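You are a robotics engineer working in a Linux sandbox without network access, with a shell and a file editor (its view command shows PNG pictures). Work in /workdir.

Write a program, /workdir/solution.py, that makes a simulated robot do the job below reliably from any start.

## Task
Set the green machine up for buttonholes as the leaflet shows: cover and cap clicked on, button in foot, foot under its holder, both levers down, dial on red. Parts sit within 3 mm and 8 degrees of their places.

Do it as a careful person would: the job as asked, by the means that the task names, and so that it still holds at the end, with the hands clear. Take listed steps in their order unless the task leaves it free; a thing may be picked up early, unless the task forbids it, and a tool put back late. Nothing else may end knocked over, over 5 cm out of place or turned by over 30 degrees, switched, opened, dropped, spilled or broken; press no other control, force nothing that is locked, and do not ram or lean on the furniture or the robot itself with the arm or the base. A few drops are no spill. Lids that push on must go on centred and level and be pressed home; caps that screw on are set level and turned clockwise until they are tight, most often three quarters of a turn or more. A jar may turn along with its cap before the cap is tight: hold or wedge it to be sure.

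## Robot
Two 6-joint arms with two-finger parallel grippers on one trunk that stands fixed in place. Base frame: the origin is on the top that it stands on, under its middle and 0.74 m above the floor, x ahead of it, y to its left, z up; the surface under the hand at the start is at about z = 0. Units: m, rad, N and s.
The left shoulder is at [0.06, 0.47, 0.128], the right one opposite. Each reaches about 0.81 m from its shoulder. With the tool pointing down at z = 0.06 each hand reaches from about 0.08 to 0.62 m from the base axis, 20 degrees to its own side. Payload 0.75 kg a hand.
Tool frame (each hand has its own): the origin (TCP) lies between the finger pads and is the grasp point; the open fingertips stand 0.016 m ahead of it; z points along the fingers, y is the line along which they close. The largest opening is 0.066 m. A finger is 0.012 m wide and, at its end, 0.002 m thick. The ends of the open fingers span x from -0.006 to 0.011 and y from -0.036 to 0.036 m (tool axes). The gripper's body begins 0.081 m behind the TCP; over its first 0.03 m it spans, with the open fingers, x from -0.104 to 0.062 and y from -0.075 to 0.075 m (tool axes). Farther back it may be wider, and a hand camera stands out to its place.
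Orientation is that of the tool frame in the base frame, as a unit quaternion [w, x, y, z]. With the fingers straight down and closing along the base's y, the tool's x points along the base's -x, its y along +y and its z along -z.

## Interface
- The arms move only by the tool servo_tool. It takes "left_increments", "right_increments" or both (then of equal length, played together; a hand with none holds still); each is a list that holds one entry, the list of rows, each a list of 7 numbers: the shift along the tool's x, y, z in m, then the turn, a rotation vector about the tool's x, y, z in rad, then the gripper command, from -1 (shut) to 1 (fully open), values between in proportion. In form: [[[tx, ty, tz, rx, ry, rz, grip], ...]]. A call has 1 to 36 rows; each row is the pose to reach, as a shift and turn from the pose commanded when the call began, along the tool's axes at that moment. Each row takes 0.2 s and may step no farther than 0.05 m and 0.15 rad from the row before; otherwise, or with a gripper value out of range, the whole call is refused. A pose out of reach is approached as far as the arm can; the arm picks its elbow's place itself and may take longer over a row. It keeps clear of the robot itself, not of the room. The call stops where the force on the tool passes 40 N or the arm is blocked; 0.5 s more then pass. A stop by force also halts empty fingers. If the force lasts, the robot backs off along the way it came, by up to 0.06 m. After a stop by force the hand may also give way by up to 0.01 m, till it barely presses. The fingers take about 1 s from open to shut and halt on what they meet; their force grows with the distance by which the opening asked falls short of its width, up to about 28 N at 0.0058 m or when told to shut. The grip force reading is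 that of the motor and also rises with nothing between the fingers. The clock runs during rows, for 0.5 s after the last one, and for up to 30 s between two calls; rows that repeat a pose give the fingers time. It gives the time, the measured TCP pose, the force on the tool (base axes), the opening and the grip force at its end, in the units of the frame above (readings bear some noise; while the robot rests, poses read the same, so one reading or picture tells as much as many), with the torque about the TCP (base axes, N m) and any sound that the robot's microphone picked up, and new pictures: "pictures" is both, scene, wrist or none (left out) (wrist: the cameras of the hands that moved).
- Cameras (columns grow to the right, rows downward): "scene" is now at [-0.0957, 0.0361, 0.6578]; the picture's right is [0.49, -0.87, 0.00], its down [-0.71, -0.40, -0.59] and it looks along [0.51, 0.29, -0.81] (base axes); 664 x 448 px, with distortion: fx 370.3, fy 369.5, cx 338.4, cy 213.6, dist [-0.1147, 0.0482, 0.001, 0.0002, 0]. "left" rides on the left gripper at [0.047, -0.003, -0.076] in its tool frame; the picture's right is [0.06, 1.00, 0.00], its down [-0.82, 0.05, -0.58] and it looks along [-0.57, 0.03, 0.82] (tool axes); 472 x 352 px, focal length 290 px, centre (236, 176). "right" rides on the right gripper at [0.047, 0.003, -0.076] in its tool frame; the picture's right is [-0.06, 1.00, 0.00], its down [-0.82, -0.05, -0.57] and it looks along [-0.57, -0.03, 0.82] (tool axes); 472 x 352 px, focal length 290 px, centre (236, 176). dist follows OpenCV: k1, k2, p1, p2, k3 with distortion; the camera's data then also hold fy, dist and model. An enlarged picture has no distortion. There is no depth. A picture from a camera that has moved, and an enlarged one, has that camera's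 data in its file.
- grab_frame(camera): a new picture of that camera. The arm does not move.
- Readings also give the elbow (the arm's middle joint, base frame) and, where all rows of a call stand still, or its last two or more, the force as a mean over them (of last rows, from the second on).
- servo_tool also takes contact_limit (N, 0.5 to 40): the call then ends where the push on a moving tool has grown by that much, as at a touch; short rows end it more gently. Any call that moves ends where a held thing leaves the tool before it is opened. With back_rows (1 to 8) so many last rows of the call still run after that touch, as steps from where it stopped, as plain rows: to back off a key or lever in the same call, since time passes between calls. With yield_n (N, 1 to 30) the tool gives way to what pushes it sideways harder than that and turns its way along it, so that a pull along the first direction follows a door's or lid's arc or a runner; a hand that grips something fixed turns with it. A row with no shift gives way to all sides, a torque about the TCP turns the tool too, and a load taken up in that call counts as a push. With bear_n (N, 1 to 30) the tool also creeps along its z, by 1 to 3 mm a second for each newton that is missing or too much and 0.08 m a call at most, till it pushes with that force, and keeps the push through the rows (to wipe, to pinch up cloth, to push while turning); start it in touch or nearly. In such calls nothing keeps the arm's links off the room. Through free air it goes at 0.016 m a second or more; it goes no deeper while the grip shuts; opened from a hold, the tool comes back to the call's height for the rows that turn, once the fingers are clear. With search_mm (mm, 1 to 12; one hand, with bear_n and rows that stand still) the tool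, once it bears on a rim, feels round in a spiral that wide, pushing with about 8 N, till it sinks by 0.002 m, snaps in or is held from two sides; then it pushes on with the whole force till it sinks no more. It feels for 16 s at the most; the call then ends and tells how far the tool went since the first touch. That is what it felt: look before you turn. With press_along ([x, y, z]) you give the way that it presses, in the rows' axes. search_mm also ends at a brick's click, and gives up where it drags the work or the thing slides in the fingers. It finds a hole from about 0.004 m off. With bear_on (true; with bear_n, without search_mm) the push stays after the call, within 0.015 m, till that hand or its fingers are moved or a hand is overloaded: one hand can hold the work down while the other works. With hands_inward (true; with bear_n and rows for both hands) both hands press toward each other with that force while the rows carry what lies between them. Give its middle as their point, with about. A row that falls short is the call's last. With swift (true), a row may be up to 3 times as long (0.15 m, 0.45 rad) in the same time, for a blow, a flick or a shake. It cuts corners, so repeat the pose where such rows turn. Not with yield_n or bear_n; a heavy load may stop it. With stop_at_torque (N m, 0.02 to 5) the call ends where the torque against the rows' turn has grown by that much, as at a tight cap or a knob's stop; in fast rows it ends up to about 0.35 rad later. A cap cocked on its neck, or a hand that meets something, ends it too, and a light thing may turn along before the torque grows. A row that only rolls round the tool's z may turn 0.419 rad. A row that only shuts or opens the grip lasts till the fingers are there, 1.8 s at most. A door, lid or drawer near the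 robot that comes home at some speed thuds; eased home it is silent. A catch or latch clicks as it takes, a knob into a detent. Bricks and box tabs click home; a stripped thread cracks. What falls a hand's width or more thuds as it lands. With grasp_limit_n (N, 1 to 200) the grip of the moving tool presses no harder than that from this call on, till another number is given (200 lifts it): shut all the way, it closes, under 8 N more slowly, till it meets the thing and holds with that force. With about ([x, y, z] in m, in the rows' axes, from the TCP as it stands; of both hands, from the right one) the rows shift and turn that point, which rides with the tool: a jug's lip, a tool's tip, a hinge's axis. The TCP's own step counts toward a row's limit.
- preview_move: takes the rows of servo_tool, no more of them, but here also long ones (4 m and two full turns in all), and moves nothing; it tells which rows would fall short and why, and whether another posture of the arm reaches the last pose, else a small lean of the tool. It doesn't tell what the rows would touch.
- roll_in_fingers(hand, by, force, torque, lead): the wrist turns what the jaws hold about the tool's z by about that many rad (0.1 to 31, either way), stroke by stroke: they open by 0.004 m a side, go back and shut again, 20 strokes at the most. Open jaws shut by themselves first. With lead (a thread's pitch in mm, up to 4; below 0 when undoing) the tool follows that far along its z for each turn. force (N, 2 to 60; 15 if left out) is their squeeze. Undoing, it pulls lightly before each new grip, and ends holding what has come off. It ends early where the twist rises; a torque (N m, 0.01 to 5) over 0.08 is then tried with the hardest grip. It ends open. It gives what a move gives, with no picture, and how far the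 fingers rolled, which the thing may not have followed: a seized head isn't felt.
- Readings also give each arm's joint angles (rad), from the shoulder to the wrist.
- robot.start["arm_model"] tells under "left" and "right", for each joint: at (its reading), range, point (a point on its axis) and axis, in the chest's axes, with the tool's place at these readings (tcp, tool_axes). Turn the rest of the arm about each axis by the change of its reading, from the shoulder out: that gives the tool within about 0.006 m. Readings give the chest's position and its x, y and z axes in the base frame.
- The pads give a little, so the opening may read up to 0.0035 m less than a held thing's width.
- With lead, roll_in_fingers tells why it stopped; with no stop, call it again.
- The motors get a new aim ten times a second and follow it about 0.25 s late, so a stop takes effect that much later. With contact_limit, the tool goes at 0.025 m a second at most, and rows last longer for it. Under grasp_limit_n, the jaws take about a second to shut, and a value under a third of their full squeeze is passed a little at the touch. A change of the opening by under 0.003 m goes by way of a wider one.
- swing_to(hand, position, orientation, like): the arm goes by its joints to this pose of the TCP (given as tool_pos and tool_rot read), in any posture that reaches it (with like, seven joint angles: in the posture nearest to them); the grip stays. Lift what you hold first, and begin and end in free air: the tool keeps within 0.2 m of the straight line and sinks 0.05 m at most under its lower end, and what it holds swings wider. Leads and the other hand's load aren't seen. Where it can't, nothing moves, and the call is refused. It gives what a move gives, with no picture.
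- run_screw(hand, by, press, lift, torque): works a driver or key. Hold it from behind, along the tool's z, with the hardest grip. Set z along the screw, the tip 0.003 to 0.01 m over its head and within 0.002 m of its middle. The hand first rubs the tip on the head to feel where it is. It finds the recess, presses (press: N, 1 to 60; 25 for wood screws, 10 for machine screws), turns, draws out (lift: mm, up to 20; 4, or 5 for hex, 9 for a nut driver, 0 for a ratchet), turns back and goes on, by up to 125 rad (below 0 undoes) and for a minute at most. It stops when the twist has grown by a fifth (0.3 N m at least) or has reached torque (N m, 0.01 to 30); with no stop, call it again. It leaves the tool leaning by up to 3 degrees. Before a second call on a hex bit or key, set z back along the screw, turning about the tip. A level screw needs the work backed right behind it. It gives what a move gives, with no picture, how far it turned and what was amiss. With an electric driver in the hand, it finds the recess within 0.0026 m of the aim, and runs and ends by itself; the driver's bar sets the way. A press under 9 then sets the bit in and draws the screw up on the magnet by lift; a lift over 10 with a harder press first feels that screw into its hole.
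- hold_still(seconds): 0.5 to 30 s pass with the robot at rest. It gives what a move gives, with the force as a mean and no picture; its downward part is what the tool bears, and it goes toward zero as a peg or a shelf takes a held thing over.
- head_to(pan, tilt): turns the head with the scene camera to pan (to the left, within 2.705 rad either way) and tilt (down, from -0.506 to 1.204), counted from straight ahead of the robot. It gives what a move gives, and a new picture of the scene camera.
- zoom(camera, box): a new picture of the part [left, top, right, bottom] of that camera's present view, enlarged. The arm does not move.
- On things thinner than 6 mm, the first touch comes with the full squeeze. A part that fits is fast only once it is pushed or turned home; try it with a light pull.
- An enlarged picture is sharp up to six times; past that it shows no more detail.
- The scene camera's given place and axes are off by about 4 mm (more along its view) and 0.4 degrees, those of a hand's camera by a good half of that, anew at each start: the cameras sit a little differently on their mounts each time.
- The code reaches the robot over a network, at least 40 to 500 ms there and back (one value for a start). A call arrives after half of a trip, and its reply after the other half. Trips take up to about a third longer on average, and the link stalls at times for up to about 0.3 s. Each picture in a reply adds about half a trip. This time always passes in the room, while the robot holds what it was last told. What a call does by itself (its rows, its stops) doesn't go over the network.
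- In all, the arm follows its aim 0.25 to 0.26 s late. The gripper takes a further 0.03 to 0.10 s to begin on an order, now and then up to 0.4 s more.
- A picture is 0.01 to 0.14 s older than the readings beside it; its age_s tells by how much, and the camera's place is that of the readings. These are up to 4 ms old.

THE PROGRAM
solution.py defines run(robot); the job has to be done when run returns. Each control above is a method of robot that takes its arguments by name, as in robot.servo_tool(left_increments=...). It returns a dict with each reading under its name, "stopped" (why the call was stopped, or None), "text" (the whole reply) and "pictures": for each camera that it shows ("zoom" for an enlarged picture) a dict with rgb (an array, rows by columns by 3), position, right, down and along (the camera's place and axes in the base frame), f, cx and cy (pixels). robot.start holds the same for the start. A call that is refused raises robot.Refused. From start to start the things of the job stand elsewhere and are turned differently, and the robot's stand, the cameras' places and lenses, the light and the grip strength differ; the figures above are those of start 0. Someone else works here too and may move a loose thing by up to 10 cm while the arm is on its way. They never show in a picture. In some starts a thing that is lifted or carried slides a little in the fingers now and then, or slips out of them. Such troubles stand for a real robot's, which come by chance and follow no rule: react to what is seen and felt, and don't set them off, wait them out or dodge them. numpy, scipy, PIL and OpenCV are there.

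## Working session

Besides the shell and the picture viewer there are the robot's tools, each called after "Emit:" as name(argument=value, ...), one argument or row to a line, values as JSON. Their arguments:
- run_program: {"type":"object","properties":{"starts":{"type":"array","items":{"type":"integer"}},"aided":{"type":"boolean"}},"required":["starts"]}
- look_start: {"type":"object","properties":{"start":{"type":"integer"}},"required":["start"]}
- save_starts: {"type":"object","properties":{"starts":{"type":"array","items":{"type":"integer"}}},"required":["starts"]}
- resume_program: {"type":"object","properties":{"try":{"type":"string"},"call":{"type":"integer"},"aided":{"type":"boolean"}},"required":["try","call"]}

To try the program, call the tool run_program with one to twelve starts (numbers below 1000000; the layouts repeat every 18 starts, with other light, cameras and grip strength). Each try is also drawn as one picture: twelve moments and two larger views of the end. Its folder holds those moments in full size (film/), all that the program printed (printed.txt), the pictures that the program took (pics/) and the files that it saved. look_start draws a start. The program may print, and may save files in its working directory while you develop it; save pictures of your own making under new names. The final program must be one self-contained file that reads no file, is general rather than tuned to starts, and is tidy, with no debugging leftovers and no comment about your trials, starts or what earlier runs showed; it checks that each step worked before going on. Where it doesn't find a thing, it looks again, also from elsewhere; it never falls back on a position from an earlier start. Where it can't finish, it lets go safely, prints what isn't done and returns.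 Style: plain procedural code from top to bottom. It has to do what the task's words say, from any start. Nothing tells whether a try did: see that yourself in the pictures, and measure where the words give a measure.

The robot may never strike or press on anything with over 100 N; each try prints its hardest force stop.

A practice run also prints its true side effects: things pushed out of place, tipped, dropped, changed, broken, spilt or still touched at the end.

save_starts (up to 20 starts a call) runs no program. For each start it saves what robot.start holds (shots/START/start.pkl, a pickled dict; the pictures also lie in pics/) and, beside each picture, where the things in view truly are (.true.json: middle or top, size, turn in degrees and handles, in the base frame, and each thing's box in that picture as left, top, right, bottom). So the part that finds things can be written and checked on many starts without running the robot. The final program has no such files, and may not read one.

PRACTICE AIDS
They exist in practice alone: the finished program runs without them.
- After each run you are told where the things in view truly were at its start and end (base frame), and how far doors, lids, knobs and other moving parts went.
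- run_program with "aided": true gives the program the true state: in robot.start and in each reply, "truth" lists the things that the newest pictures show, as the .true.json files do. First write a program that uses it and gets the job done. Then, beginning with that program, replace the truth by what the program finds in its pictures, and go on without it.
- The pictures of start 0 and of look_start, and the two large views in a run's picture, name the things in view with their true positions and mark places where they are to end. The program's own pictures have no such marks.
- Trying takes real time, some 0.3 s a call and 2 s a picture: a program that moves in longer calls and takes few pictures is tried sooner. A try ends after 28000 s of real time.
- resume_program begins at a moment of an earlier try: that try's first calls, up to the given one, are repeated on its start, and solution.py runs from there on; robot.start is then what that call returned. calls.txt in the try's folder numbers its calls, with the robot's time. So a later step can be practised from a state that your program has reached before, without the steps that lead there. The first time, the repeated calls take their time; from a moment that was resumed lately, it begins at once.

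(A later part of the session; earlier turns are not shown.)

```bash
cd /workdir; cat src/i_look.py src/j_plan.py
```

```text
# ---------------------------------------------------------------- looking

def aim_view(hand, view):
    arm = arms[hand]
    view['camera'] = tool_pose(hand) @ arm['mount']
    view['screens'] = obstacles(('stands', 'others'))
    if arm['load']:
        view['screens'].append((SHAPES[arm['load']], tool_pose(hand) @ arm['hold']))


def hand_view(hand, picture=None):
    """A picture of the hand's camera, with the fingers masked."""
    view = make_view(picture or take_readings(robot.grab_frame(camera=hand))['pictures'][hand], np.eye(4))
    aim_view(hand, view)
    view['mask'] = covered(view, [(fingers(arms[hand]['gap']), tool_pose(hand))])
    return view


def start_up(given):
    """Takes the first readings and finds how each hand's camera sits, from the fingers that it sees."""
    global robot
    robot = given
    things.clear()
    things['stands'] = np.eye(4)
    done.clear()
    for hand in OTHER:
        arms[hand] = {'off': np.zeros(8), 'doubt': np.diag(OFF_DOUBT ** 2), 'behind': -PLAY, 'ahead': PLAY, 'load': None}
    take_readings(robot.start)
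    for hand, arm in arms.items():
        arm.update(aim=arm['q'], seen_at=arm['q'], grip=min(1.0, 2 * arm['gap'] / WIDEST - 1), mount=MOUNT[hand])
        view = make_view(robot.start['pictures'].get(hand) or robot.grab_frame(camera=hand)['pictures'][hand], MOUNT[hand])
        T, met = fit(view, fingers(arm['gap']), np.eye(4), freedoms(MOUNT[hand][:3, 3], 0.002, 0.004), 14)[:2]
        if met > 0.6:
            arm['mount'] = inv(T) @ MOUNT[hand]


def sight(hand, view, name, own=np.zeros((6, 0)), least=0.5, turns=0):
    """Fits a thing that may be off by its own freedoms, and turned any way if turns are to be tried.
    If it shows, both its pose and the arm's true angles are put right. Gives how well it fits."""
    arm, shape = arms[hand], SHAPES[name]
    middle = outline(view, shape, things[name])[0]
    if len(middle) < 10:
        return 0.0

    def tried(drift, most):
        T, root = things[name], np.linalg.cholesky(arm['doubt'] + np.diag((OFF_DOUBT * drift) ** 2))
        free = np.hstack([-np.hstack([joint_twists(hand, true_joints(hand)), np.eye(6)[:, :2]]) @ root, own])
        reach = np.clip(3 * np.linalg.norm(pixel_motion(view, middle.mean(0, keepdims=True), free)[0], 2), 10, 110)
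        found, met, x, doubt = fit(view, shape, T, free, reach, spread(view, shape, T, free, most), 4 + most // 30)
        if turns and met > 0.2:
            T = T @ pose(turn=Z * yaw_of(inv(found) @ best_turn(view, shape, found, turns)[0]))
            found, met, x, doubt = refine([view], shape, T, free, x)
        return met, found, displaced(T, own @ x[8:]), root @ x[:8], root @ doubt[:8, :8] @ root.T

    best = tried(0.04 + 0.12 * min(np.abs(arm['q'] - arm['seen_at']).max(), 1.0), 40)
    if best[0] < 0.62 and (wide := tried(0.6, 180))[0] > max(best[0] + 0.1, 0.58):
        best = wide
    met, found, T, change, doubt = best
    if met >= least:
        arm.update(off=arm['off'] + change, doubt=doubt, seen_at=arm['q'])
        things[name] = T
        nudge(hand, T @ inv(found) @ view['camera'] @ inv(arm['mount']))
        aim_view(hand, view)
    return met


def nudge(hand, T):
    """Takes this for the tool's true pose."""
    for _ in range(2):
        now = tool_pose(hand)
        miss = np.r_[(T - now)[:3, 3], turn_of(T @ inv(now))]
        arms[hand]['off'] = arms[hand]['off'] + np.r_[np.linalg.solve(tool_moves(hand, true_joints(hand)), miss), 0, 0]


def scene_view(pan=0.45, tilt=0.98):
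    picture = take_readings(robot.head_to(pan=pan, tilt=tilt))['pictures']['scene']
    return make_view(picture, camera_of(picture))


def enlarged(wide, place, f=1150):
    """The part of the scene camera's view round a place, enlarged."""
    size = np.array(wide['rgb'].shape[1::-1])
    part = np.round(size * wide['f'] / f)
    low = np.clip(project(wide, place) - part / 2, 0, size - part).astype(int)
    picture = robot.zoom(camera='scene', box=[*low.tolist(), *(low + part).astype(int).tolist()])['pictures']['zoom']
    return make_view(picture, camera_of(picture))


def table_view(wide, more=()):
    return stitched(wide, [enlarged(wide, (x, y, 0)) for x, y in ((0.12, 0.1), (0.14, 0.38), (0.38, 0.14), (0.38, 0.42))] + list(more))


def find_fixtures():
    """Finds the machine and the leaflet. Gives a sharp view of the table."""
    for pan, tilt in ((0.45, 0.98), (0.3, 0.85), (0.6, 0.8)):
        wide = scene_view(pan, tilt)
        machine, met = seek_fixture(wide, 'machine', (0.2, 0.46), (-0.1, 0.21))
        if met > 0.45:
            break
    else:
        raise Trouble('the machine was not found')
    view = table_view(wide, [enlarged(wide, apply(machine, (0.06, -0.075, 0.15)), 950)])
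    things['machine'] = fit(cropped(view, SHAPES['machine'], machine, 30), SHAPES['machine'], machine, level_freedoms(machine, 0.004, 0.02), 16)[0]
    things['others'] = things['machine']
    things.update({name: things['machine'] @ control_pose(name, 0) for name in ('lifter', 'trip', 'dial')})
    wide.update(mask=covered(wide, [(SHAPES['machine'], things['machine'])], 2), cache={})
    leaflet, met = seek_fixture(wide, 'leaflet', (0.45, 0.71), (0.1, 0.46), LEAFLET_SLANT)
    if met > 0.45:
        things['leaflet'] = leaflet
    return view


def loose_parts():
    return [name for name in PARTS if name not in done and name not in [arm['load'] for arm in arms.values()]]


def stands_on(upper, lower):
    return upper != lower and distances(SHAPES[lower], apply(inv(things[lower]), things[upper][None, :3, 3] + 0.001 * Z))[0] < 0.004


def find_parts(view, names, allowed=on_table):
    """Seeks these parts all over a view."""
    for name in names:
        T, met = seek(view, name, {other: T for other, T in things.items() if other not in ('stands', 'others')}, allowed)
        if met > SURE.get(name, 0.47):
            things[name] = T
    for name in names:
        if name in things and name not in LEVEL and 'cover' in things and stands_on(name, 'cover'):
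            things[name] = pose(on_level(view, project(view, things[name][:3, 3]), 2.5 * MM), things[name][:3, :3])
    if 'felt' in names and 'felt' in things and 'button' in things:
        x, y, _ = (things['felt'] - things['button'])[:3, 3]
        if abs(np.hypot(x, y) - 0.0623) < 0.012:
            things['rest'] = pose(things['felt'][:3, 3] * (1, 1, 0), Z * np.arctan2(-x, y))


def look_at_machine(hand, place, heading, lean):
    """Takes the tool to a pose by the machine (mm, degrees) if it can. Gives the view and whether the machine showed in it."""
    T = things['machine'] @ pose(np.array(place) * MM, tool_axes(heading * DEG, lean * DEG))
    q = solve(hand, T)
    if q is None or room_at(hand, q, hand_balls(hand), obstacles()).min() < 0.01:
        return None, False
    go(hand, T)
    view = hand_view(hand)
    return view, sight(hand, view, 'machine', least=0.6) >= 0.6


def get_bearings(hand):
    """Finds out how the arm's true angles lie off the read ones, by looking at the machine."""
    lookouts = {'left': [((-75, 45, 150), 140, -25), ((-45, 70, 200), -55, 20), ((-75, -10, 140), 180, -40)],
                'right': [((-85, -190, 200), -140, -35), ((-70, -170, 270), 50, 20), ((20, -170, 310), -135, -25)]}
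    seen = set()
    for lookout in lookouts[hand] * 2:
        if len(seen) < 2 and lookout not in seen and look_at_machine(hand, *lookout)[1]:
            seen.add(lookout)
    if not seen:
        raise Trouble('the %s hand did not see the machine' % hand)


def search():
    """Seeks the parts whose places are not known with the hand's camera, behind the machine and all over the table."""
    for lookout in (((116, 88, 300), -45, 15), ((150, 40, 330), -70, 25), ((0, 130, 250), -20, 0), ((0, 300, 250), 0, 0),
                    ((-90, 60, 250), -60, 0), ((-130, 230, 250), -90, 0), ((-70, 400, 250), 30, 0)):
        if missing := [name for name in loose_parts() if name not in things]:
            view = look_at_machine('left', *lookout)[0]
            if view:
                find_parts(view, missing)


def survey():
    """Looks anew where all loose parts are."""
    for hand in OTHER:
        park(hand)
    view = table_view(scene_view())
    for name in loose_parts():
        things.pop(name, None)
    find_parts(view, loose_parts())
    search()


# ---------------------------------------------------------------- choosing grips and places

# Where the fingertips take a part, and how wide it is there (mm).
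GRIPS = {'basket': ((0, 0, 8), 35), 'bobbin': ((0, 0, 8.5), 20), 'cover': ((-16.2, 0, 5.5), 26.2), 'cam': ((0, 0, 8.5), 35.4),
         'spindle': ((0, 0, 14), 26), 'felt': ((0, 0, -0.5), 28), 'reel': ((0, 0, 36), 29.4), 'cap': ((0, 0, 6), 16.2),
         'foot': ((-57, 0, 3.5), 21), 'button': ((0, 0, 0.8), 20)}
SIDES, ENDS, ALL_ROUND = (0, 180), (90, 270), range(0, 360, 20)
OTHER_GRIPS = {'foot': [(SIDES, (-18, 0, 0.8), 21), (SIDES, (26, 0, 0.8), 21), (ENDS, (-57.2, 0, 3.5), 16.3), (ENDS, (62.7, 0, 3.7), 5.5)],
               'cover': [(ENDS, (-16.2, 0, 5), 5.7)], 'spindle': [(ALL_ROUND, (0, 0, 72), 5.4)]}
KEYED = ('basket', 'cover', 'cam', 'foot')
FLAT_SIDED = ('cover', 'foot')

# A part's place on the machine (the button's on the foot), the heights above it at which it enters and is let go, and from where it comes (mm).
SEATS = {'basket': ((0, 0, FLOOR), 4.4, 0, (-15, 0, 42)), 'bobbin': ((0, 0, FLOOR + 1.5), 12.5, 5.5, (-15, 0, 42)),
         'cover': ((0, 0, BED - 2.6), 2.7, 0, (-25, 0, 22)), 'cam': ((45.2, -96.1, TOP + 0.3), 10, 0, (0, 0, 30)),
         'spindle': ((47, -190, TOP - 12.5), 12.5, 0, (0, 0, 35)), 'felt': ((47, -190, TOP + 8.1), 69.4, 0, (0, 0, 90)),
         'reel': ((47, -190, TOP + 12.1), 65.4, 0, (0, 0, 85)), 'cap': ((47, -190, TOP + 66.1), 11.4, 0, (0, 0, 32)),
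         'foot': ((73, 0, BED), 0.5, 0.8, (0, 65, 5)), 'button': ((49.5, 0, 2.9), 3.9, 4.5, (0, 15, 28))}

# The hands, headings and leans with which a part can be put on the machine, the best first.
AT_WELL = [('left', 180, -35), ('left', 180, -30), ('left', 180, -40)]
ON_TOP = [('right', heading, lean) for lean in (-25, -32) for heading in (-135, -150, -120, -165, -105, 180, -90)]
PLACINGS = {'basket': AT_WELL, 'bobbin': AT_WELL, 'cover': AT_WELL, 'foot': [('left', 180, -42), ('left', 180, -47)],
            'cam': [('left', heading, lean) for lean in (-35, -42) for heading in (120, 135, 105, 150, 90, 165, 75)] + ON_TOP,
            'spindle': ON_TOP, 'felt': ON_TOP, 'reel': ON_TOP, 'cap': ON_TOP,
            'button': [('left', heading, lean) for lean in (-35, -32, -29, -26) for heading in (60, 65, 70, 75, 80)]}
BENEATH = {'bobbin': ['basket'], 'felt': ['spindle'], 'button': ['foot']}
CATCHES = {'cover': 2.5, 'cap': 15}
HOVER, SPARE_GAP = 0.05, 0.013


def seat_of(name):
    return things['foot' if name == 'button' else 'machine'] @ pose(np.array(SEATS[name][0]) * MM)


def tip_pose(point, heading, lean):
    """The tool's pose with the lowest part of the fingertips at a point (mm, degrees)."""
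    tip = TIP + X * 2.5 * MM * np.clip(lean / 25, -1, 1)
    return pose(np.array(point) * MM, tool_axes(heading * DEG, lean * DEG)) @ pose(-tip)


def heading_of(T):
    return np.arctan2(-T[0, 1], T[1, 1])


def lean_of(T):
    return np.arctan2(-T[2, 0], -T[2, 2])


def backed(T, by=HOVER):
    return T @ pose(-Z * by)


def leeway(hand, poses, gaps, but=()):
    """How much more room than it needs the empty hand has at these poses; the need grows from the fingertips backward."""
    qs = [solve(hand, T, 0.1) for T in poses]
    if any(q is None or q[2] < 0.5 for q in qs) or np.abs(np.diff(qs + qs[:1], axis=0)[:-1]).max(initial=0) > 0.9:
        return -1.0
    balls, around_it = np.vstack([BODY, *map(finger_balls, np.atleast_1d(gaps))]), obstacles(but)
    need = np.r_[np.clip(0.14 * (0.01 - balls[:, 2]), 0, 0.01), 0.01]
    return min((room_at(hand, q, balls, around_it, -0.007) - need).min() for q in qs)


def pick_room(hand, name, grasp, width, but=()):
    return leeway(hand, [grasp, backed(grasp, 0.02), backed(grasp), shifted(grasp, 0.03 * Z)], (width, width + SPARE_GAP), (name, *but))


def placings(name):
    """Those of a part's placings for which there is room now."""
    (point, width), (_, entry, release, away), found = GRIPS[name], SEATS[name], []
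    for hand, heading, lean in PLACINGS[name]:
        T = seat_of(name) @ tip_pose(point, heading, lean)
        poses = [shifted(T, things['machine'][:3, :3] @ by * MM) for by in (Z * release, Z * entry, np.array(away))]
        found.append((min(leeway(hand, poses, (width + 4) * MM, [name] + BENEATH.get(name, [])), 0), (hand, heading, lean)))
    least = max(max(room for room, _ in found) - (0.0012 if name == 'button' else 0.004), -0.008)
    return [way for room, way in found if room >= least]


def best_pick(name, place, grips, but=()):
    """Of these grips (hand, heading on the part, lean, point, width), the best at a place; with its worth."""
    best = (-1.0, None)
    for rank, (hand, heading, lean, point, width) in enumerate(grips):
        grasp = place @ tip_pose(point, heading, lean)
        room = pick_room(hand, name, grasp, width * MM, but)
        if room > -0.001:
            q = solve(hand, grasp)
            worth = 1 + min(room, 0.004) * 150 - 0.3 * rank / len(grips) - 0.1 * abs(q[3]) - 0.04 * np.abs(q - arms[hand]['q']).sum()
            pick = {'hand': hand, 'grasp': grasp, 'point': np.array(point) * MM, 'width': width * MM, 'grip': grips[rank]}
            best = max(best, (worth, pick), key=lambda find: find[0])
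    return best


def fitting_grips(name):
    """The grips on a part with which it can be put on the machine."""
    ways = placings(name)
    if not ways:
        raise Trouble('no room to put the %s on the machine' % name)
    if name not in KEYED:
        ways = [(hand, heading, lean) for hand, lean in dict.fromkeys(way[::2] for way in ways) for heading in range(0, 360, 15)]
    return [way + GRIPS[name] for way in ways]


def free_places(name, near):
    """Poses at which a part could stand on the table, clear of the rest, the nearest to a point first."""
    places, around_it = np.mgrid[0.1:0.42:0.03, -0.15:0.46:0.03, 0:1].reshape(3, -1).T, obstacles([name])
    places = places[room_for(np.column_stack([places + 0.005 * Z, np.zeros(len(places))]), around_it, -1) > 0.045]
    for place in places[np.argsort(np.linalg.norm(places - near, axis=1))]:
        for turn in (0, -45, 45, -90, 90) if name in KEYED else (0,):
            T = pose(place, Z * turn * DEG)
            if room_for(moved_balls(T, part_balls(name)), around_it, -1).min() > 0.02:
                yield T


def stand_for(name, hand, hold, width, then):
    """Where a part that is held so can be put down and, if grips are given, be taken again with one of them."""
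    near = (0.25, 0.36, 0) if not then else (0.19, -0.03, 0) if 'right' in (hand, then[0][0]) else (0.22, 0.2, 0)
    for _, T in zip(range(120), free_places(name, near)):
        turns = [T] if name in KEYED else [T @ pose(turn=Z * a * DEG) for a in range(0, 360, 30)]
        room, T = max(((min(pick_room(hand, name, turn @ inv(hold), width), 0.002), turn) for turn in turns), key=lambda find: find[0])
        if room > 0 and (not then or best_pick(name, T, then)[0] > 0.9):
            return T
    return None


def plan_pick(name, then):
    """A grip for a part: one of the wanted ones if it can be had, else one from which they can be reached."""
    pick = best_pick(name, things[name], then)[1]
    if pick:
        return {**pick, 'fits': True}
    for headings, point, width in [(SIDES if name in FLAT_SIDED else ALL_ROUND, *GRIPS[name])] + OTHER_GRIPS.get(name, []):
        for hand in OTHER:
            grips = [(hand, heading, lean, point, width) for lean in (-12, 0, -25, 15, -38, 30) for heading in headings]
            while pick := best_pick(name, things[name], grips)[1]:
                if stand_for(name, hand, inv(pick['grasp']) @ things[name], pick['width'], then) is not None:
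                    return {**pick, 'fits': False}
                grips = [grip for grip in grips if grip[2] != pick['grip'][2]]
    return None
```

```bash
cd /workdir; cat src/k_hands.py src/l_controls.py src/m_run.py
```

```text
# ---------------------------------------------------------------- taking a part

def part_pose(hand):
    return tool_pose(hand) @ arms[hand]['hold']


def spot(hand, name):
    """Looks at a loose part from near by and puts its pose right, also if it has been moved a little way."""
    view, before = hand_view(hand), things[name]
    for _ in range(2):
        own = level_freedoms(things[name], 0.003, 0.06 if SYMMETRY.get(name, 1) else 0)
        if sight(hand, view, name, own, 0.5, 72 if name in ('basket', 'cam', 'bobbin', 'button') else 0) >= 0.5:
            return
        if things[name] is before:
            find_parts(view, [name], lambda places: np.linalg.norm(places - before[:3, 3], axis=1) < 0.12)
    raise Trouble('the %s is not where it was' % name)


def feel(hand, view):
    """Finds how the part lies in the fingers."""
    arm, tool = arms[hand], tool_pose(hand)
    name, T = arm['load'], part_pose(hand)
    pivot = apply(tool, TIP - 0.003 * Z)
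    spin = freedoms(T[:3, 3], 0, (0, 0, 0.03 if SYMMETRY.get(name, 1) else 0), T[:3, :3])
    free = np.hstack([freedoms(pivot, (0.001, 0.0005, 0.001), (0.01, 0.02, 0.005), tool[:3, :3]), spin])
    found, met = fit(view, SHAPES[name], T, free, 10)[:2]
    if met < 0.6:
        turns = [(turned(T, tool[:3, 1] * a * DEG, pivot), np.zeros(free.shape[1])) for a in range(-40, 41, 5)]
        slid, better = fit(view, SHAPES[name], T, free * 3, 30, turns, 6)[:2]
        pixels = [project(view, apply(place, SHAPES[name]['edges'][:, :3])) for place in (found, slid)]
        if better > met + 0.08 and np.linalg.norm(pixels[0] - pixels[1], axis=1).mean() > 2.5:
            found, met = slid, better
    if met > 0.4:
        arm['hold'] = inv(tool) @ found
    aim_view(hand, view)
    return met


def follow_part(name, grasp, before):
    """A grip that was planned for a part at another pose."""
    return things[name] @ inv(before) @ grasp if name in KEYED else shifted(grasp, (things[name] - before)[:3, 3])


def take(name, then):
    """Takes a part and lifts it. Gives the hand, and whether it holds the part with one of the wanted grips."""
    for _ in range(6):
        pick = plan_pick(name, then) or make_room(name, then)
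        hand, grasp, width = pick['hand'], pick['grasp'], pick['width']
        arm, planned = arms[hand], things[name]
        arm['grip'] = 2 * (width + SPARE_GAP) / WIDEST - 1
        go(hand, backed(grasp))
        spot(hand, name)
        moved_to = follow_part(name, grasp, planned)
        if np.dot(gap_between(moved_to, grasp), (1, 0.05)) > 0.02 or pick_room(hand, name, moved_to, width) < -0.003:
            continue
        glide(hand, backed(moved_to, 0.022))
        spot(hand, name)
        grasp = follow_part(name, grasp, planned)
        if np.dot(gap_between(moved_to, grasp), (1, 0.05)) > 0.008:
            continue
        settle(hand, backed(grasp, 0.013), 0.0015)
        glide(hand, shifted(grasp, 0.004 * Z), 0.03)
        come_down(hand, grasp, 0.004, 0.001)
        hold = inv(tool_pose(hand)) @ things[name]
        set_gap(hand, 0)
        if abs(arm['gap'] - width + 0.001) < 0.003:
            arm.update(load=name, width=width, hold=shifted(hold, -Y * apply(hold, pick['point'])[1]))
            dip(hand, -0.005)
            glide(hand, shifted(grasp, 0.03 * Z))
            feel(hand, hand_view(hand))
            return hand, pick['fits']
        set_gap(hand, width + SPARE_GAP)
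        dip(hand, -0.005)
        glide(hand, backed(grasp))
    raise Trouble('the %s could not be taken' % name)


def make_room(name, then):
    """Moves aside a neighbour that is in the way of every grip on a part. Gives the grip that this frees."""
    near = [other for other in loose_parts() if other in things and 0 < gap_between(things[other], things[name])[0] < 0.13]
    for other in sorted(near, key=lambda other: gap_between(things[other], things[name])[0]):
        place = things.pop(other)
        helps = plan_pick(name, then)
        things[other] = place
        if helps and plan_pick(other, []):
            put_down(take(other, [])[0], [])
            if pick := plan_pick(name, then):
                return pick
    raise Trouble('no room to take the ' + name)


# ---------------------------------------------------------------- putting it down

def let_go(hand, wider):
    """Opens the fingers and draws them back."""
    arm = arms[hand]
    things[arm['load']] = part_pose(hand)
    set_gap(hand, arm['width'] + wider)
    arm['load'] = None
    dip(hand, -0.007)
    glide(hand, backed(tool_pose(hand), 0.038), 0.035)


def put_down(hand, then):
    """Stands the held part on the table, where it can be taken with one of those grips."""
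    arm = arms[hand]
    name = arm['load']
    place = stand_for(name, hand, arm['hold'], arm['width'], then)
    if place is None:
        raise Trouble('no room to put the %s down' % name)
    go(hand, shifted(place, 0.03 * Z) @ inv(arm['hold']))
    feel(hand, hand_view(hand))
    settle(hand, shifted(place, 0.005 * Z) @ inv(arm['hold']), 0.003)
    dip(hand, part_pose(hand)[2, 3] + 0.002, arm['hold'][:3, 3])
    let_go(hand, SPARE_GAP)
    things[name] = pose(things[name][:3, 3] * (1, 1, 0), Z * yaw_of(things[name]))
    spot(hand, name)


def fetch(name):
    """Takes a part so that it can be put on the machine. Gives the hand."""
    for other in loose_parts():
        if name == 'cover' and other in things and stands_on(other, name):
            put_down(take(other, [])[0], [])
    for _ in range(4):
        then = fitting_grips(name)
        hand, fits = take(name, then)
        if fits:
            return hand
        put_down(hand, then)
    raise Trouble('no fitting grip on the ' + name)


# ---------------------------------------------------------------- putting it on the machine

def seat_for(hand):
    """The held part's seat; a round part is turned as suits the hand."""
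    arm = arms[hand]
    name, seat = arm['load'], seat_of(arm['load'])
    if name in KEYED:
        return seat
    lean = lean_of(inv(arm['hold'])) / DEG
    ways = sorted((way for way in placings(name) if way[0] == hand), key=lambda way: max(abs(way[2] - lean), 1.5))
    if not ways:
        raise Trouble('no room to put the %s on the machine' % name)
    return seat @ pose(turn=Z * (ways[0][1] * DEG - heading_of(inv(arm['hold']))))


def look_round(hand):
    view = hand_view(hand)
    feel(hand, view)
    sight(hand, view, 'machine')
    if arms[hand]['load'] == 'button':
        sight(hand, view, 'foot', level_freedoms(things['foot'], 0.0008, 0.015))


def tool_at(hand, seat, by):
    """The tool's pose that holds the part so far off its seat."""
    return shifted(seat, by) @ inv(arms[hand]['hold'])


def off_seat(hand, seat):
    return (part_pose(hand) - seat)[:3, 3]


def stir(hand, seat, radius, push):
    """Leads the part round in a widening spiral while it bears down."""
    start = shifted(tool_pose(hand), -Z * push)
    start[:2, 3] += (seat - part_pose(hand))[:2, 3]
    shares = np.r_[np.linspace(0.15, 1, 24), np.linspace(0.9, 0, 8)]
    path = [solve(hand, shifted(start, radius * share * np.array([np.cos(k * 0.8), np.sin(k * 0.8), 0])), 0) for k, share in enumerate(shares)]
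    follow(hand, [q for q in path if q is not None], learn=False)


def insert(hand, seat, entry, release, away):
    """Leads the held part into its hole or onto its pin, and down to where it is let go."""
    name = arms[hand]['load']
    goal, deep = max(release, entry - 0.005), entry - min(0.003, entry / 2)
    glide(hand, tool_at(hand, seat, Z * max(entry + 0.009, 0.022 if name == 'basket' else 0)))
    for _ in range(4):
        glide(hand, tool_at(hand, seat, Z * (entry + 0.003)), 0.025)
        look_round(hand)
        point = arms[hand]['hold'][:3, 3]
        drift = dip_step(hand, point, off_seat(hand, seat)[2] - entry)[1]
        settle(hand, tool_at(hand, seat, Z * (entry + 0.003) - drift), 0.0005, point, 0.002)
        dip(hand, off_seat(hand, seat)[2] - goal + 0.002, point)
        if off_seat(hand, seat)[2] > deep:
            stir(hand, seat, 0.003, 0.005)
        if off_seat(hand, seat)[2] < deep:
            break
        dip(hand, -0.005, point)
        glide(hand, tool_at(hand, seat, Z * (entry + 0.008)), 0.025)
    else:
        glide(hand, tool_at(hand, seat, away))
        raise Trouble('the %s did not go on' % name)
    if goal > release:
        for level in np.arange(release + 0.005, goal - 0.008, 0.02)[::-1]:
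            glide(hand, tool_at(hand, seat, Z * level), 0.03, False)
        glide(hand, tool_at(hand, seat, Z * (release - 0.003)), 0.03, False)


def lay(hand, seat, release, away):
    """Brings the held part just over its place, as exactly as the camera can tell."""
    name = arms[hand]['load']
    if name == 'foot':
        settle(hand, tool_at(hand, seat, away * (1, 1, 0) + 0.004 * Z), 0.002)
    for k in range(6):
        seat[:3, 3] = seat_of(name)[:3, 3]
        point = arms[hand]['hold'][:3, 3]
        if k == 0:
            glide(hand, tool_at(hand, seat, Z * (release + 0.003)), 0.025)
        elif k == 1:
            come_down(hand, tool_at(hand, seat, Z * release), 0.0025, 0.0005, point)
        elif np.hypot(*off_seat(hand, seat)[:2]) > (0.001 if name == 'foot' else 0.0006):
            settle(hand, tool_at(hand, seat, Z * release), 0.0004, point, 0.003)
        else:
            break
        look_round(hand)


def put_on(hand):
    """Puts the held part on its place on the machine."""
    arm = arms[hand]
    name, seat = arm['load'], seat_for(hand)
    entry, release, away = (np.array(value) * MM for value in SEATS[name][1:])
    away, on_top = things['machine'][:3, :3] @ away, seat[2, 3] > 0.2
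    toward = unit(tool_at(hand, seat, 0)[:3, 2] * (1, 1, 0))
    go(hand, tool_at(hand, seat, away - toward * on_top * (0.055 if name == 'cam' else 0.04)))
    look_round(hand)
    poses = [tool_at(hand, seat, by) for by in (Z * release, Z * entry, away)]
    if leeway(hand, poses, arm['width'], [name] + BENEATH.get(name, [])) < -0.011:
        raise Trouble('the %s lies askew in the fingers' % name)
    if name in ('foot', 'button'):
        lay(hand, seat, release, away)
    else:
        insert(hand, seat, entry, release, away)
    let_go(hand, SPARE_GAP if on_top else 0.005)
    things[name] = seat


def clicked(since):
    """Whether a catch was heard to take since then, and not to come loose again."""
    heard = [sound for sound in sounds[since:] if sound in ('snap', 'click', 'pop')]
    return bool(heard) and heard[-1] != 'pop'


def press_home(hand, name, since):
    """Presses on the middle of a part with the fingertips till its catch takes."""
    top = apply(things[name], Z * CATCHES[name] * MM)
    T = tip_pose(top / MM, heading_of(tool_pose(hand)) / DEG, lean_of(tool_pose(hand)) / DEG)
    for _ in range(3):
        if clicked(since):
            return
        set_gap(hand, 0.006)
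        glide(hand, shifted(T, 0.014 * Z))
        settle(hand, shifted(T, 0.007 * Z), 0.001)
        for depth in (0.006, 0.013, 0.02, 0.028):
            if not clicked(since):
                glide(hand, shifted(T, -Z * depth), 0.025, False)
        glide(hand, shifted(T, 0.008 * Z), 0.025, False)
        glide(hand, backed(T, 0.04))
    if not clicked(since):
        raise Trouble('the %s did not click' % name)


def check_seat(hand, name):
    """Looks whether a part sits where it should; if not, its pose is put right and that is a trouble."""
    view, seat = hand_view(hand), things[name]
    sight(hand, view, 'machine')
    if name == 'button':
        sight(hand, view, 'foot', level_freedoms(things['foot'], 0.0015, 0.03))
        seat[:3, 3] = seat_of(name)[:3, 3]
    found, met = fit(view, SHAPES[name], seat, freedoms(seat[:3, 3], (0.0015, 0.0015, 0.001), (0.02, 0.02, 0.04)), 16)[:2]
    return found, met


def add_landmark(name):
    """A part on top of the machine helps from now on to see where the machine is."""
    edges = moved(SHAPES[name]['edges'][:56 if name == 'cam' else None], inv(things['machine']) @ things[name])
    SHAPES['machine'] = {**SHAPES['machine'], 'edges': np.vstack([SHAPES['machine']['edges'], edges])}


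def install(name):
    if name not in things:
        raise Trouble('the %s was not found' % name)
    hand, since = fetch(name), len(sounds)
    put_on(hand)
    check_seat(hand, name)
    if name in CATCHES:
        press_home(hand, name, since)
    if name in ('cam', 'spindle', 'felt', 'reel'):
        add_landmark(name)


# ---------------------------------------------------------------- the levers and the dial

def read_control(hand, name):
    """Looks how far a control has gone, as a share of its way; None if it does not show."""
    view = hand_view(hand)
    sight(hand, view, 'machine')
    view['screens'] = [(shape, T) for shape, T in view['screens'] if shape is not SHAPES[name]]
    best = (0.0, None)
    for share in np.linspace(0, 1, 21):
        T = things['machine'] @ control_pose(name, share)
        way = things['machine'] @ control_pose(name, share + 0.025) @ inv(T)
        free = np.column_stack([np.r_[way[:3, 3], turn_of(way)], freedoms(T[:3, 3], 0.0005, 0)])
        _, met, x, _ = refine([view], SHAPES[name], T, free, None, (4, 3, 2))
        best = max(best, (met, share + 0.025 * x[0]), key=lambda find: find[0])
    if best[0] < 0.45:
        return None
    things[name] = things['machine'] @ control_pose(name, best[1])
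    return best[1]


def best_hold(name, holds, gap, shares):
    """Of these hands and tool poses on a control, that with most room all along the control's way."""
    def room(hand, hold):
        poses = [things['machine'] @ control_pose(name, share) @ hold for share in shares]
        poses = [backed(poses[0], 0.04)] + poses + [backed(poses[-1], 0.04)]
        return min(leeway(hand, poses, gap, [name]), 0.001)

    hand, hold = max(holds, key=lambda way: room(*way))
    if room(hand, hold) < -0.004:
        raise Trouble('no room to work the ' + name)
    return hand, hold


def sweep(hand, name, hold, first, last, count):
    """Leads the tool along with a control."""
    path = [solve(hand, things['machine'] @ control_pose(name, share) @ hold, 0) for share in np.linspace(first, last, count)]
    follow(hand, [q for q in path if q is not None], learn=False)


def work(name, holds, gap, first_over, more_over):
    """Brings a control to its end: the fingers go to it, lead it along, draw back, and the camera checks it."""
    share = 0.0
    for attempt in range(4):
        hand, hold = best_hold(name, holds, gap, np.linspace(share, 1, 5))
        arms[hand]['grip'] = 2 * gap / WIDEST - 1
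        go(hand, backed(things[name] @ hold, 0.04))
        share = read_control(hand, name) or share
        settle(hand, backed(things[name] @ hold, 0.018), 0.001)
        glide(hand, things[name] @ hold, 0.025, learn=False)
        if name == 'dial':
            set_gap(hand, 0)
        sweep(hand, name, hold, share, 1 + first_over + attempt * more_over, 24)
        if name == 'dial':
            set_gap(hand, gap)
        end = things['machine'] @ control_pose(name, 1) @ hold
        glide(hand, end, 0.025, learn=False)
        glide(hand, backed(end, 0.04))
        things[name] = things['machine'] @ control_pose(name, 1)
        seen = read_control(hand, name)
        if seen is not None and seen > (0.9 if name == 'trip' else 0.96):
            return
        share = seen or 0.0
    raise Trouble('the %s did not reach its end' % name)


def facing(roll, heading=0, pitch=0):
    """Tool axes that point at the machine's front, the camera on top and then rolled clockwise by roll (degrees)."""
    return (pose(turn=Z * heading * DEG) @ pose(turn=Y * pitch * DEG) @ pose(turn=X * roll * DEG))[:3, :3] @ tool_axes(np.pi, -np.pi / 2)


def lower_lifter():
    gap = 0.024
    holds = [(hand, pose(np.array([2, -40, 10.2]) * MM, facing(90 * side - 8, heading, 3)) @ pose(-TIP - Y * side * -gap / 2))
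             for side in (-1, 1) for hand, heading in (('right', 0), ('right', -5), ('right', 4), ('left', -12))]
    work('lifter', holds, gap, 0.18, 0.12)


def lower_trip():
    holds = [('left', tip_pose((78, 36, 139.5), heading, lean)) for lean in (-45, -38, -55) for heading in (100, 110, 90, 125)]
    holds += [('left', tip_pose((78, 36, 139.5), heading, lean)) for lean in (30, 20) for heading in (-80, -65, -90)]
    work('trip', holds, 0.0, 0.25, 0.2)


def turn_dial():
    holds = [('right', pose((0.01, 0, 0), facing(roll)) @ pose(-TIP * Z)) for roll in (0, 180)]
    work('dial', holds, 0.024, 0.02, 0.03)


# ---------------------------------------------------------------- the job

STEPS = ['basket', 'bobbin', 'cover', 'cam', 'spindle', 'felt', 'reel', 'cap', 'foot', 'lifter', 'button', 'trip', 'dial']
CONTROLS = {'lifter': lower_lifter, 'trip': lower_trip, 'dial': turn_dial}


def empty_hands():
    for hand, arm in arms.items():
        if arm['load']:
            put_down(hand, [])


def do_step(name):
    """After a trouble the hands are emptied, the table is looked over and the step is begun again."""
    for attempt in range(5):
        try:
            if attempt:
                empty_hands()
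                survey()
            return CONTROLS[name]() if name in CONTROLS else install(name)
        except Trouble as trouble:
            print('%s: %s' % (name, trouble))
    raise Trouble('the step with the %s kept failing' % name)


def withdraw():
    """Leaves nothing in the fingers and both hands clear."""
    for hand, arm in arms.items():
        try:
            if arm['load']:
                put_down(hand, [])
        except (Trouble, robot.Refused) as trouble:
            print(trouble)
        try:
            if not arm['load']:
                park(hand)
        except (Trouble, robot.Refused) as trouble:
            print(trouble)


def run(given):
    start_up(given)
    try:
        find_parts(find_fixtures(), PARTS)
        for hand in ('right', 'left'):
            get_bearings(hand)
        things['stands'] = pose(np.r_[(arms['left']['off'] + arms['right']['off'])[6:] / 2, 0])
        search()
        for name in STEPS:
            do_step(name)
            done.append(name)
    except (Trouble, robot.Refused) as trouble:
        print('Stopped: %s. Not done: %s.' % (trouble, ', '.join(name for name in STEPS if name not in done)))
    withdraw()
```

```bash
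cd /workdir; cat dev/base3.py dev/ed.py dev/vw.py dev/fake.py dev/pl.py mk.sh
```

```text
import pickle, time, traceback, builtins
np.set_printoptions(suppress=True, precision=1, linewidth=200)
LOG = []
TRUTH = {}
NAMES={'basket':'black bobbin basket','bobbin':'plastic bobbin','cover':'smoked well cover','cam':'yellow buttonhole cam','spindle':'long spool spindle','felt':'red felt washer','reel':'silk reel','cap':'reel cap','foot':'grey sliding foot','button':'coat button','rest':'small parts rest'}
NPIC = [0]; SAID = set(); CALLS = [0]
DETAIL = open('detail.txt', 'w')
def dbg(*a): builtins.print(*a, file=DETAIL, flush=True)
def print(*a): builtins.print(*a); dbg('PRINT', *a)
_tr = take_readings
def take_readings(reply):
    LAST[0] = reply
    odd = [l for l in (reply.get('text') or '').split('\n') if l and not l.startswith(('t:', 'left_', 'right_', 'chest', 'head', 'left joints', 'right joints')) and 'truth' not in l and 'camera' not in l and 'picture' not in l and l.strip() != 'taken' and l not in SAID]
    SAID.update(l for l in odd if 'so far' in l)
    if odd: dbg('    !', reply.get('t'), ' | '.join(odd)[:330])
    truth = reply.get('truth') or []
    truth = truth if isinstance(truth, dict) else {t['name']: t for t in truth}
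    for n, full in NAMES.items():
        if full in truth and full in TRUTH and n != CUR[0] and np.linalg.norm(np.subtract(truth[full]['centre'], TRUTH[full]['centre'])) > 0.003 and n not in done:
            print(f"MOVED {n} during {CUR[0]} t={reply.get('t')} from {np.array(TRUTH[full]['centre'])*1000} {TRUTH[full]['yaw']} to {np.array(truth[full]['centre'])*1000} {truth[full]['yaw']} tilt {truth[full].get('tilt')}")
    TRUTH.update(truth)
    return _tr(reply)
LAST = [None]; CUR = [None]
_command = command
def command(hand, aims):
    e = dict(kind='cmd', hand=hand, q0=arms[hand]['q'], aims=np.array(aims)); LOG.append(e)
    try: return _command(hand, aims)
    finally: e.update(q=arms[hand]['q'], stopped=LAST[0].get('stopped'), gap=arms[hand]['gap'], text=LAST[0].get('text'))
_hand_view = hand_view
def hand_view(hand, picture=None):
    reply = take_readings(robot.grab_frame(camera=hand))
    picture = reply['pictures'][hand]
    ok, jpg = cv2.imencode('.png', picture['rgb'])
    LOG.append(dict(kind='pic', n=NPIC[0], hand=hand, png=jpg, pic={k: v for k, v in picture.items() if k != 'rgb'}, arm={k: v for k, v in arms[hand].items()}, things=dict(things), truth=dict(TRUTH), t=reply.get('t'), machine=SHAPES['machine']['edges'], done=list(done)))
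    NPIC[0] += 1
    return _hand_view(hand, picture)
def after(hand):
    e = next(e for e in LOG[::-1] if e['kind'] == 'pic'); e['arm2'] = dict(arms[hand]); e['things2'] = dict(things)
def tr(name):
    t = TRUTH.get(NAMES.get(name))
    if not t: return ''
    c = np.array(t['centre'][:2]) - OFFS[0]
    return f"truth {c*1000} z{t['foot_top_z'][0]*1000:.0f} yaw{(t['yaw']+270)%360-180:.0f} tilt{t['tilt']}"
OFFS = [np.zeros(2)]
_ff = find_fixtures
def find_fixtures():
    v = _ff(); m = things['machine'][:2, 3]
    OFFS[0] = np.array([0.3038, 0.0321]) + np.round((m - (0.3038, 0.0321)) / 0.05) * 0.05 - m
    dbg('machine', show(things['machine']), 'offs', OFFS[0] * 1000); return v
_fp = find_parts
def find_parts(view, names, *a):
    _fp(view, names, *a); dbg('  find', [(n, (things[n][:3, 3] * 1000).round().tolist() if n in things else None) for n in names])
_sight = sight
def sight(hand, view, name, *a, **k):
    T0 = tool_pose(hand); P0 = things[name]
    m = _sight(hand, view, name, *a, **k); after(hand)
    dbg(f'  #{NPIC[0]-1} sight {name} {m:.2f} tool {(apply(tool_pose(hand)-T0,TIP))*1000} {np.degrees(gap_between(T0,tool_pose(hand))[1]):.1f}', '' if name == 'machine' else f'at {things[name][:3,3]*1000} {np.degrees(yaw_of(things[name])):.0f} {tr(name)}')
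    return m
_feel = feel
def feel(hand, view):
    h0 = arms[hand]['hold']; m = _feel(hand, view); after(hand); h = arms[hand]['hold']; P = part_pose(hand)
    dbg(f"  #{NPIC[0]-1} feel {float(m):.2f} gap {arms[hand]['gap']*1000:.1f} d {(h-h0)[:3,3]*1000} {np.degrees(turn_of(h@inv(h0)))} at {P[:3,3]*1000} yaw{np.degrees(yaw_of(P)):.0f} tilt{np.degrees(np.arccos(min(1,P[2,2]))):.1f} {tr(arms[hand]['load'])}")
    return m
def report(what, hand):
    name = arms[hand]['load']
    if name:
        P = part_pose(hand); d = (P - seat_of(name))[:3, 3]
        dbg(f"  {what} {d*1000 if np.linalg.norm(d) < 0.1 else P[:3,3]*1000} tilt {np.degrees(np.arccos(min(1,P[2,2]))):.1f}")
_dip = dip
def dip(hand, depth, *a):
    if depth > 0: report('over', hand)
    r = _dip(hand, depth, *a)
    if depth > 0: report('down', hand)
    return r
_stir = stir
def stir(hand, *a): _stir(hand, *a); report('stirred', hand)
_let_go = let_go
def let_go(hand, *a): report('release', hand); _let_go(hand, *a)
_take = take
def take(name, then):
    was = CUR[0]; CUR[0] = name; r = _take(name, then); dbg('  took', name, r, f'lean {lean_of(tool_pose(r[0]))/DEG:.0f}'); return r
_cs = check_seat
def check_seat(hand, name):
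    seat = things[name]; r = _cs(hand, name)
    if r: dbg(f'  #{NPIC[0]-1} seat {name} met {r[1]:.2f} {show(inv(seat) @ r[0])} seat {seat[:3,3]*1000} {tr(name)}')
    return r
_rc = read_control
def read_control(hand, name):
    r = _rc(hand, name); after(hand)
    full = {'lifter': 'cream lifter lever', 'trip': 'red trip lever', 'dial': 'green pattern dial'}[name]
    dbg(f"  #{NPIC[0]-1} control {name} {r if r is None else round(r, 3)} truth {TRUTH.get(full, {}).get('now')}"); return r
_ds = do_step
def do_step(name):
    CUR[0] = name; dbg('==', name, 'call', CALLS[0])
    LOG.append(dict(kind='step', name=name, call=CALLS[0], arms={h: dict(a) for h, a in arms.items()}, things=dict(things), done=list(done), machine=SHAPES['machine']['edges'], offs=OFFS[0]))
    _ds(name)
class Counting:
    def __init__(s, r): s.r = r
    def __getattr__(s, k):
        v = getattr(s.r, k)
        if k in ('start', 'Refused'): return v
        def call(**kw): CALLS[0] += 1; return v(**kw)
        return call
def resume(given, run_dir, step):
    global robot
    robot = Counting(given)
    e = next(e for e in pickle.load(open(f'/workdir/runs/{run_dir}/log.pkl', 'rb')) if e['kind'] == 'step' and e['name'] == step)
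    arms.update(e['arms']); things.update(e['things']); done[:] = e['done']; SHAPES['machine'] = {**SHAPES['machine'], 'edges': e['machine']}; OFFS[0] = e['offs']; CALLS[0] = e['call']
    take_readings(given.start)
def show(T): return f"{(T[:3,3]*1000).round(1)} {np.degrees(turn_of(T)).round(1)}"
_run = run
def run(given):
    try: _run(Counting(given))
    except Exception: print(traceback.format_exc())
    finally: pickle.dump(LOG, open('log.pkl', 'wb'))
def sub(f, old, new, count=1):
    p='/workdir/src/'+f if '/' not in f else f; s=open(p).read()
    assert s.count(old)>=1, (f, old[:60])
    assert count!=1 or s.count(old)==1, (f, 'many', old[:60])
    open(p,'w').write(s.replace(old,new))
def func(f, name, new):
    import re
    p='/workdir/src/'+f if '/' not in f else f; s=open(p).read()
    m=re.search(r'^def %s\(.*?(?=^\S|\Z)'%name, s[s.index('def %s('%name):].replace('def %s('%name,'def %s('%name,1), re.S|re.M)
    a=s.index('\ndef %s('%name)+1; m=re.search(r'\n+(?=\S)|\n*\Z', s[a:]); b=a+m.start()
    open(p,'w').write(s[:a]+new.strip('\n')+s[b:])
# python vw.py RUN cols scale n1 n2 ... : hand pictures with the models as estimated afterwards
from dv import *
def entries(run):
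    out={}
    for e in pickle.load(open(f'/workdir/runs/{run}/log.pkl','rb')):
        if e['kind']=='pic': out[e['n']]=e
    return out
def restore(e,after=True):
    h=e['hand']; arms.clear(); arms[h]=dict(e.get('arm2',e['arm']) if after else e['arm']); things.clear(); things.update(e.get('things2',e['things']) if after else e['things'])
    return h,hand_view(h,{**e['pic'],'rgb':cv2.imdecode(e['png'],1)})
def drawn(e,k=1,plain=False):
    h,v=restore(e); a=arms[h]
    items=[(SHAPES[n],T) for n,T in things.items() if n not in ('stands','others','leaflet',a['load'])]
    if a['load']: items=[(SHAPES[a['load']],part_pose(h))]+items
    im=overlay(v,[] if plain else items,k); cv2.putText(im,f"#{e['n']}",(3,16),0,.6,(255,255,0),2); return im
if __name__=='__main__':
    cols,k=int(sys.argv[1]),float(sys.argv[2]); ims=[]
    for a in sys.argv[3:]:
        if '_' in a: E=entries(a)
        else: ims.append(drawn(E[int(a.rstrip('p'))],k,a.endswith('p')))
    sheet(ims,cols)
# dry run with a kinematic stand-in robot, to catch plain errors
import pickle,sys,numpy as np,time
ns={}; exec(compile(open('/workdir/solution.py').read(),'solution.py','exec'),ns); globals().update({k:v for k,v in ns.items() if not k.startswith('__')})
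class Fake:
    class Refused(Exception): pass
    def __init__(s,n):
        s.start=pickle.load(open(f'/workdir/shots/{n}/start.pkl','rb')); s.r=dict(s.start); s.e=pickle.load(open(f'/workdir/runs/009_start{n}/log.pkl','rb'))[0]; s.k=0; s.rows=0
        s.T={h:links(h,np.delete(s.r[h+'_joint angles'],2)*MIRROR[h])[-1] for h in OTHER}
    def head_to(s,**k): s.k=0; return {**s.r,'pictures':{'scene':s.e['pics'][0]}}
    def zoom(s,**k): s.k+=1; return {'pictures':{'zoom':s.e['pics'][[5,1,2,3,4][(s.k-1)%5]]}}
    def grab_frame(s,camera): return s.r
    def servo_tool(s,**k):
        for h in OTHER:
            if h+'_increments' in k:
                rows=k[h+'_increments'][0]; assert 1<=len(rows)<=36; P=np.eye(4); s.rows+=len(rows)+2.5
                for r in rows:
                    Q=pose(r[:3],r[3:6]); d,a=gap_between(P,Q); assert d<=.05 and a<=.15,(d,a); P=Q
                s.T[h]=s.T[h]@P; q=joints_for(h,s.T[h]); s.r[h+'_joint angles']=np.insert(q*MIRROR[h],2,0); s.r[h+'_tool_pos']=s.T[h][:3,3]; s.r[h+'_tool_rot']=np.roll(Rotation.from_matrix(s.T[h][:3,:3]).as_quat(),1); s.r['text']='t: 0'; s.r[h+'_finger_gap']=(rows[-1][6]+1)*.033 or W[0]
        return s.r
W=[0]
ns['clicked']=lambda s:min(a['gap'] for a in ns['arms'].values())<.01; ns['sight']=lambda *a,**k:1.0; ns['feel']=lambda *a:1.0; ns['check_seat']=lambda *a:None
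_pp=ns['plan_pick']
def pp(*a):
    p=_pp(*a)
    if p: W[0]=p['width']
    return p
ns['plan_pick']=pp
ns['read_control']=lambda h,n: 1.0 if np.allclose(ns['things'][n],ns['things']['machine']@ns['control_pose'](n,1)) else 0.0
f=Fake(int(sys.argv[1])); t=time.time(); run(f); print('cpu',time.time()-t,'robot s',f.rows*.2)
from tiles import *
import time,json
class R: pass
def setup(s):
    things.clear(); things['stands']=np.eye(4)
    for h in OTHER: arms[h]={'off':np.zeros(8),'q':PARKED.copy(),'load':None,'gap':.066}
    T={t['name']:t for t in json.load(open(f'/workdir/shots/{s}/pics/000_scene.true.json'))['things']}
    things['machine']=things['others']=machine_true(s)
    things.update({n:things['machine']@control_pose(n,0) for n in ('lifter','trip','dial')})
    for n in NAMES:
        P=true_pose(n,T)
        if P is not None: things[n]=P
    if 'leaflet' in things: things['leaflet']=things['leaflet']@LEAFLET_SLANT
    if s==15: things['spindle']=pose([.526,.04,0])
if __name__=='__main__':
  import tiles,dv
  for s in map(int,sys.argv[1:]):
    setup(s); out=[]; t0=time.time()
    for n in ['basket','bobbin','cover','cam','spindle','felt','reel','cap','foot','button']:
        if n in things:
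          try:
            then=fitting_grips(n); p=plan_pick(n,then)
            txt=f"{n}[{len(placings(n))}]"+('X' if p is None else f"{p['hand'][0]}{p['grip'][2]}"+('' if p['grip'][3]==GRIPS[n][0] else '*'))
            if p and not p['fits']:
                S=stand_for(n,p['hand'],inv(p['grasp'])@things[n],p['width'],then); txt+=f">({S[0,3]:.2f},{S[1,3]:.2f},{np.degrees(yaw_of(S)):.0f})"
          except Trouble as e: txt=f'{n}:noroom'
          out.append(txt)
        things[n]=seat_of(n)
    print(s,' '.join(out),f'{time.time()-t0:.0f}s',flush=True)
cat src/[a-y]_*.py dev/base3.py ${1:-dev/t.py} > solution.py
```

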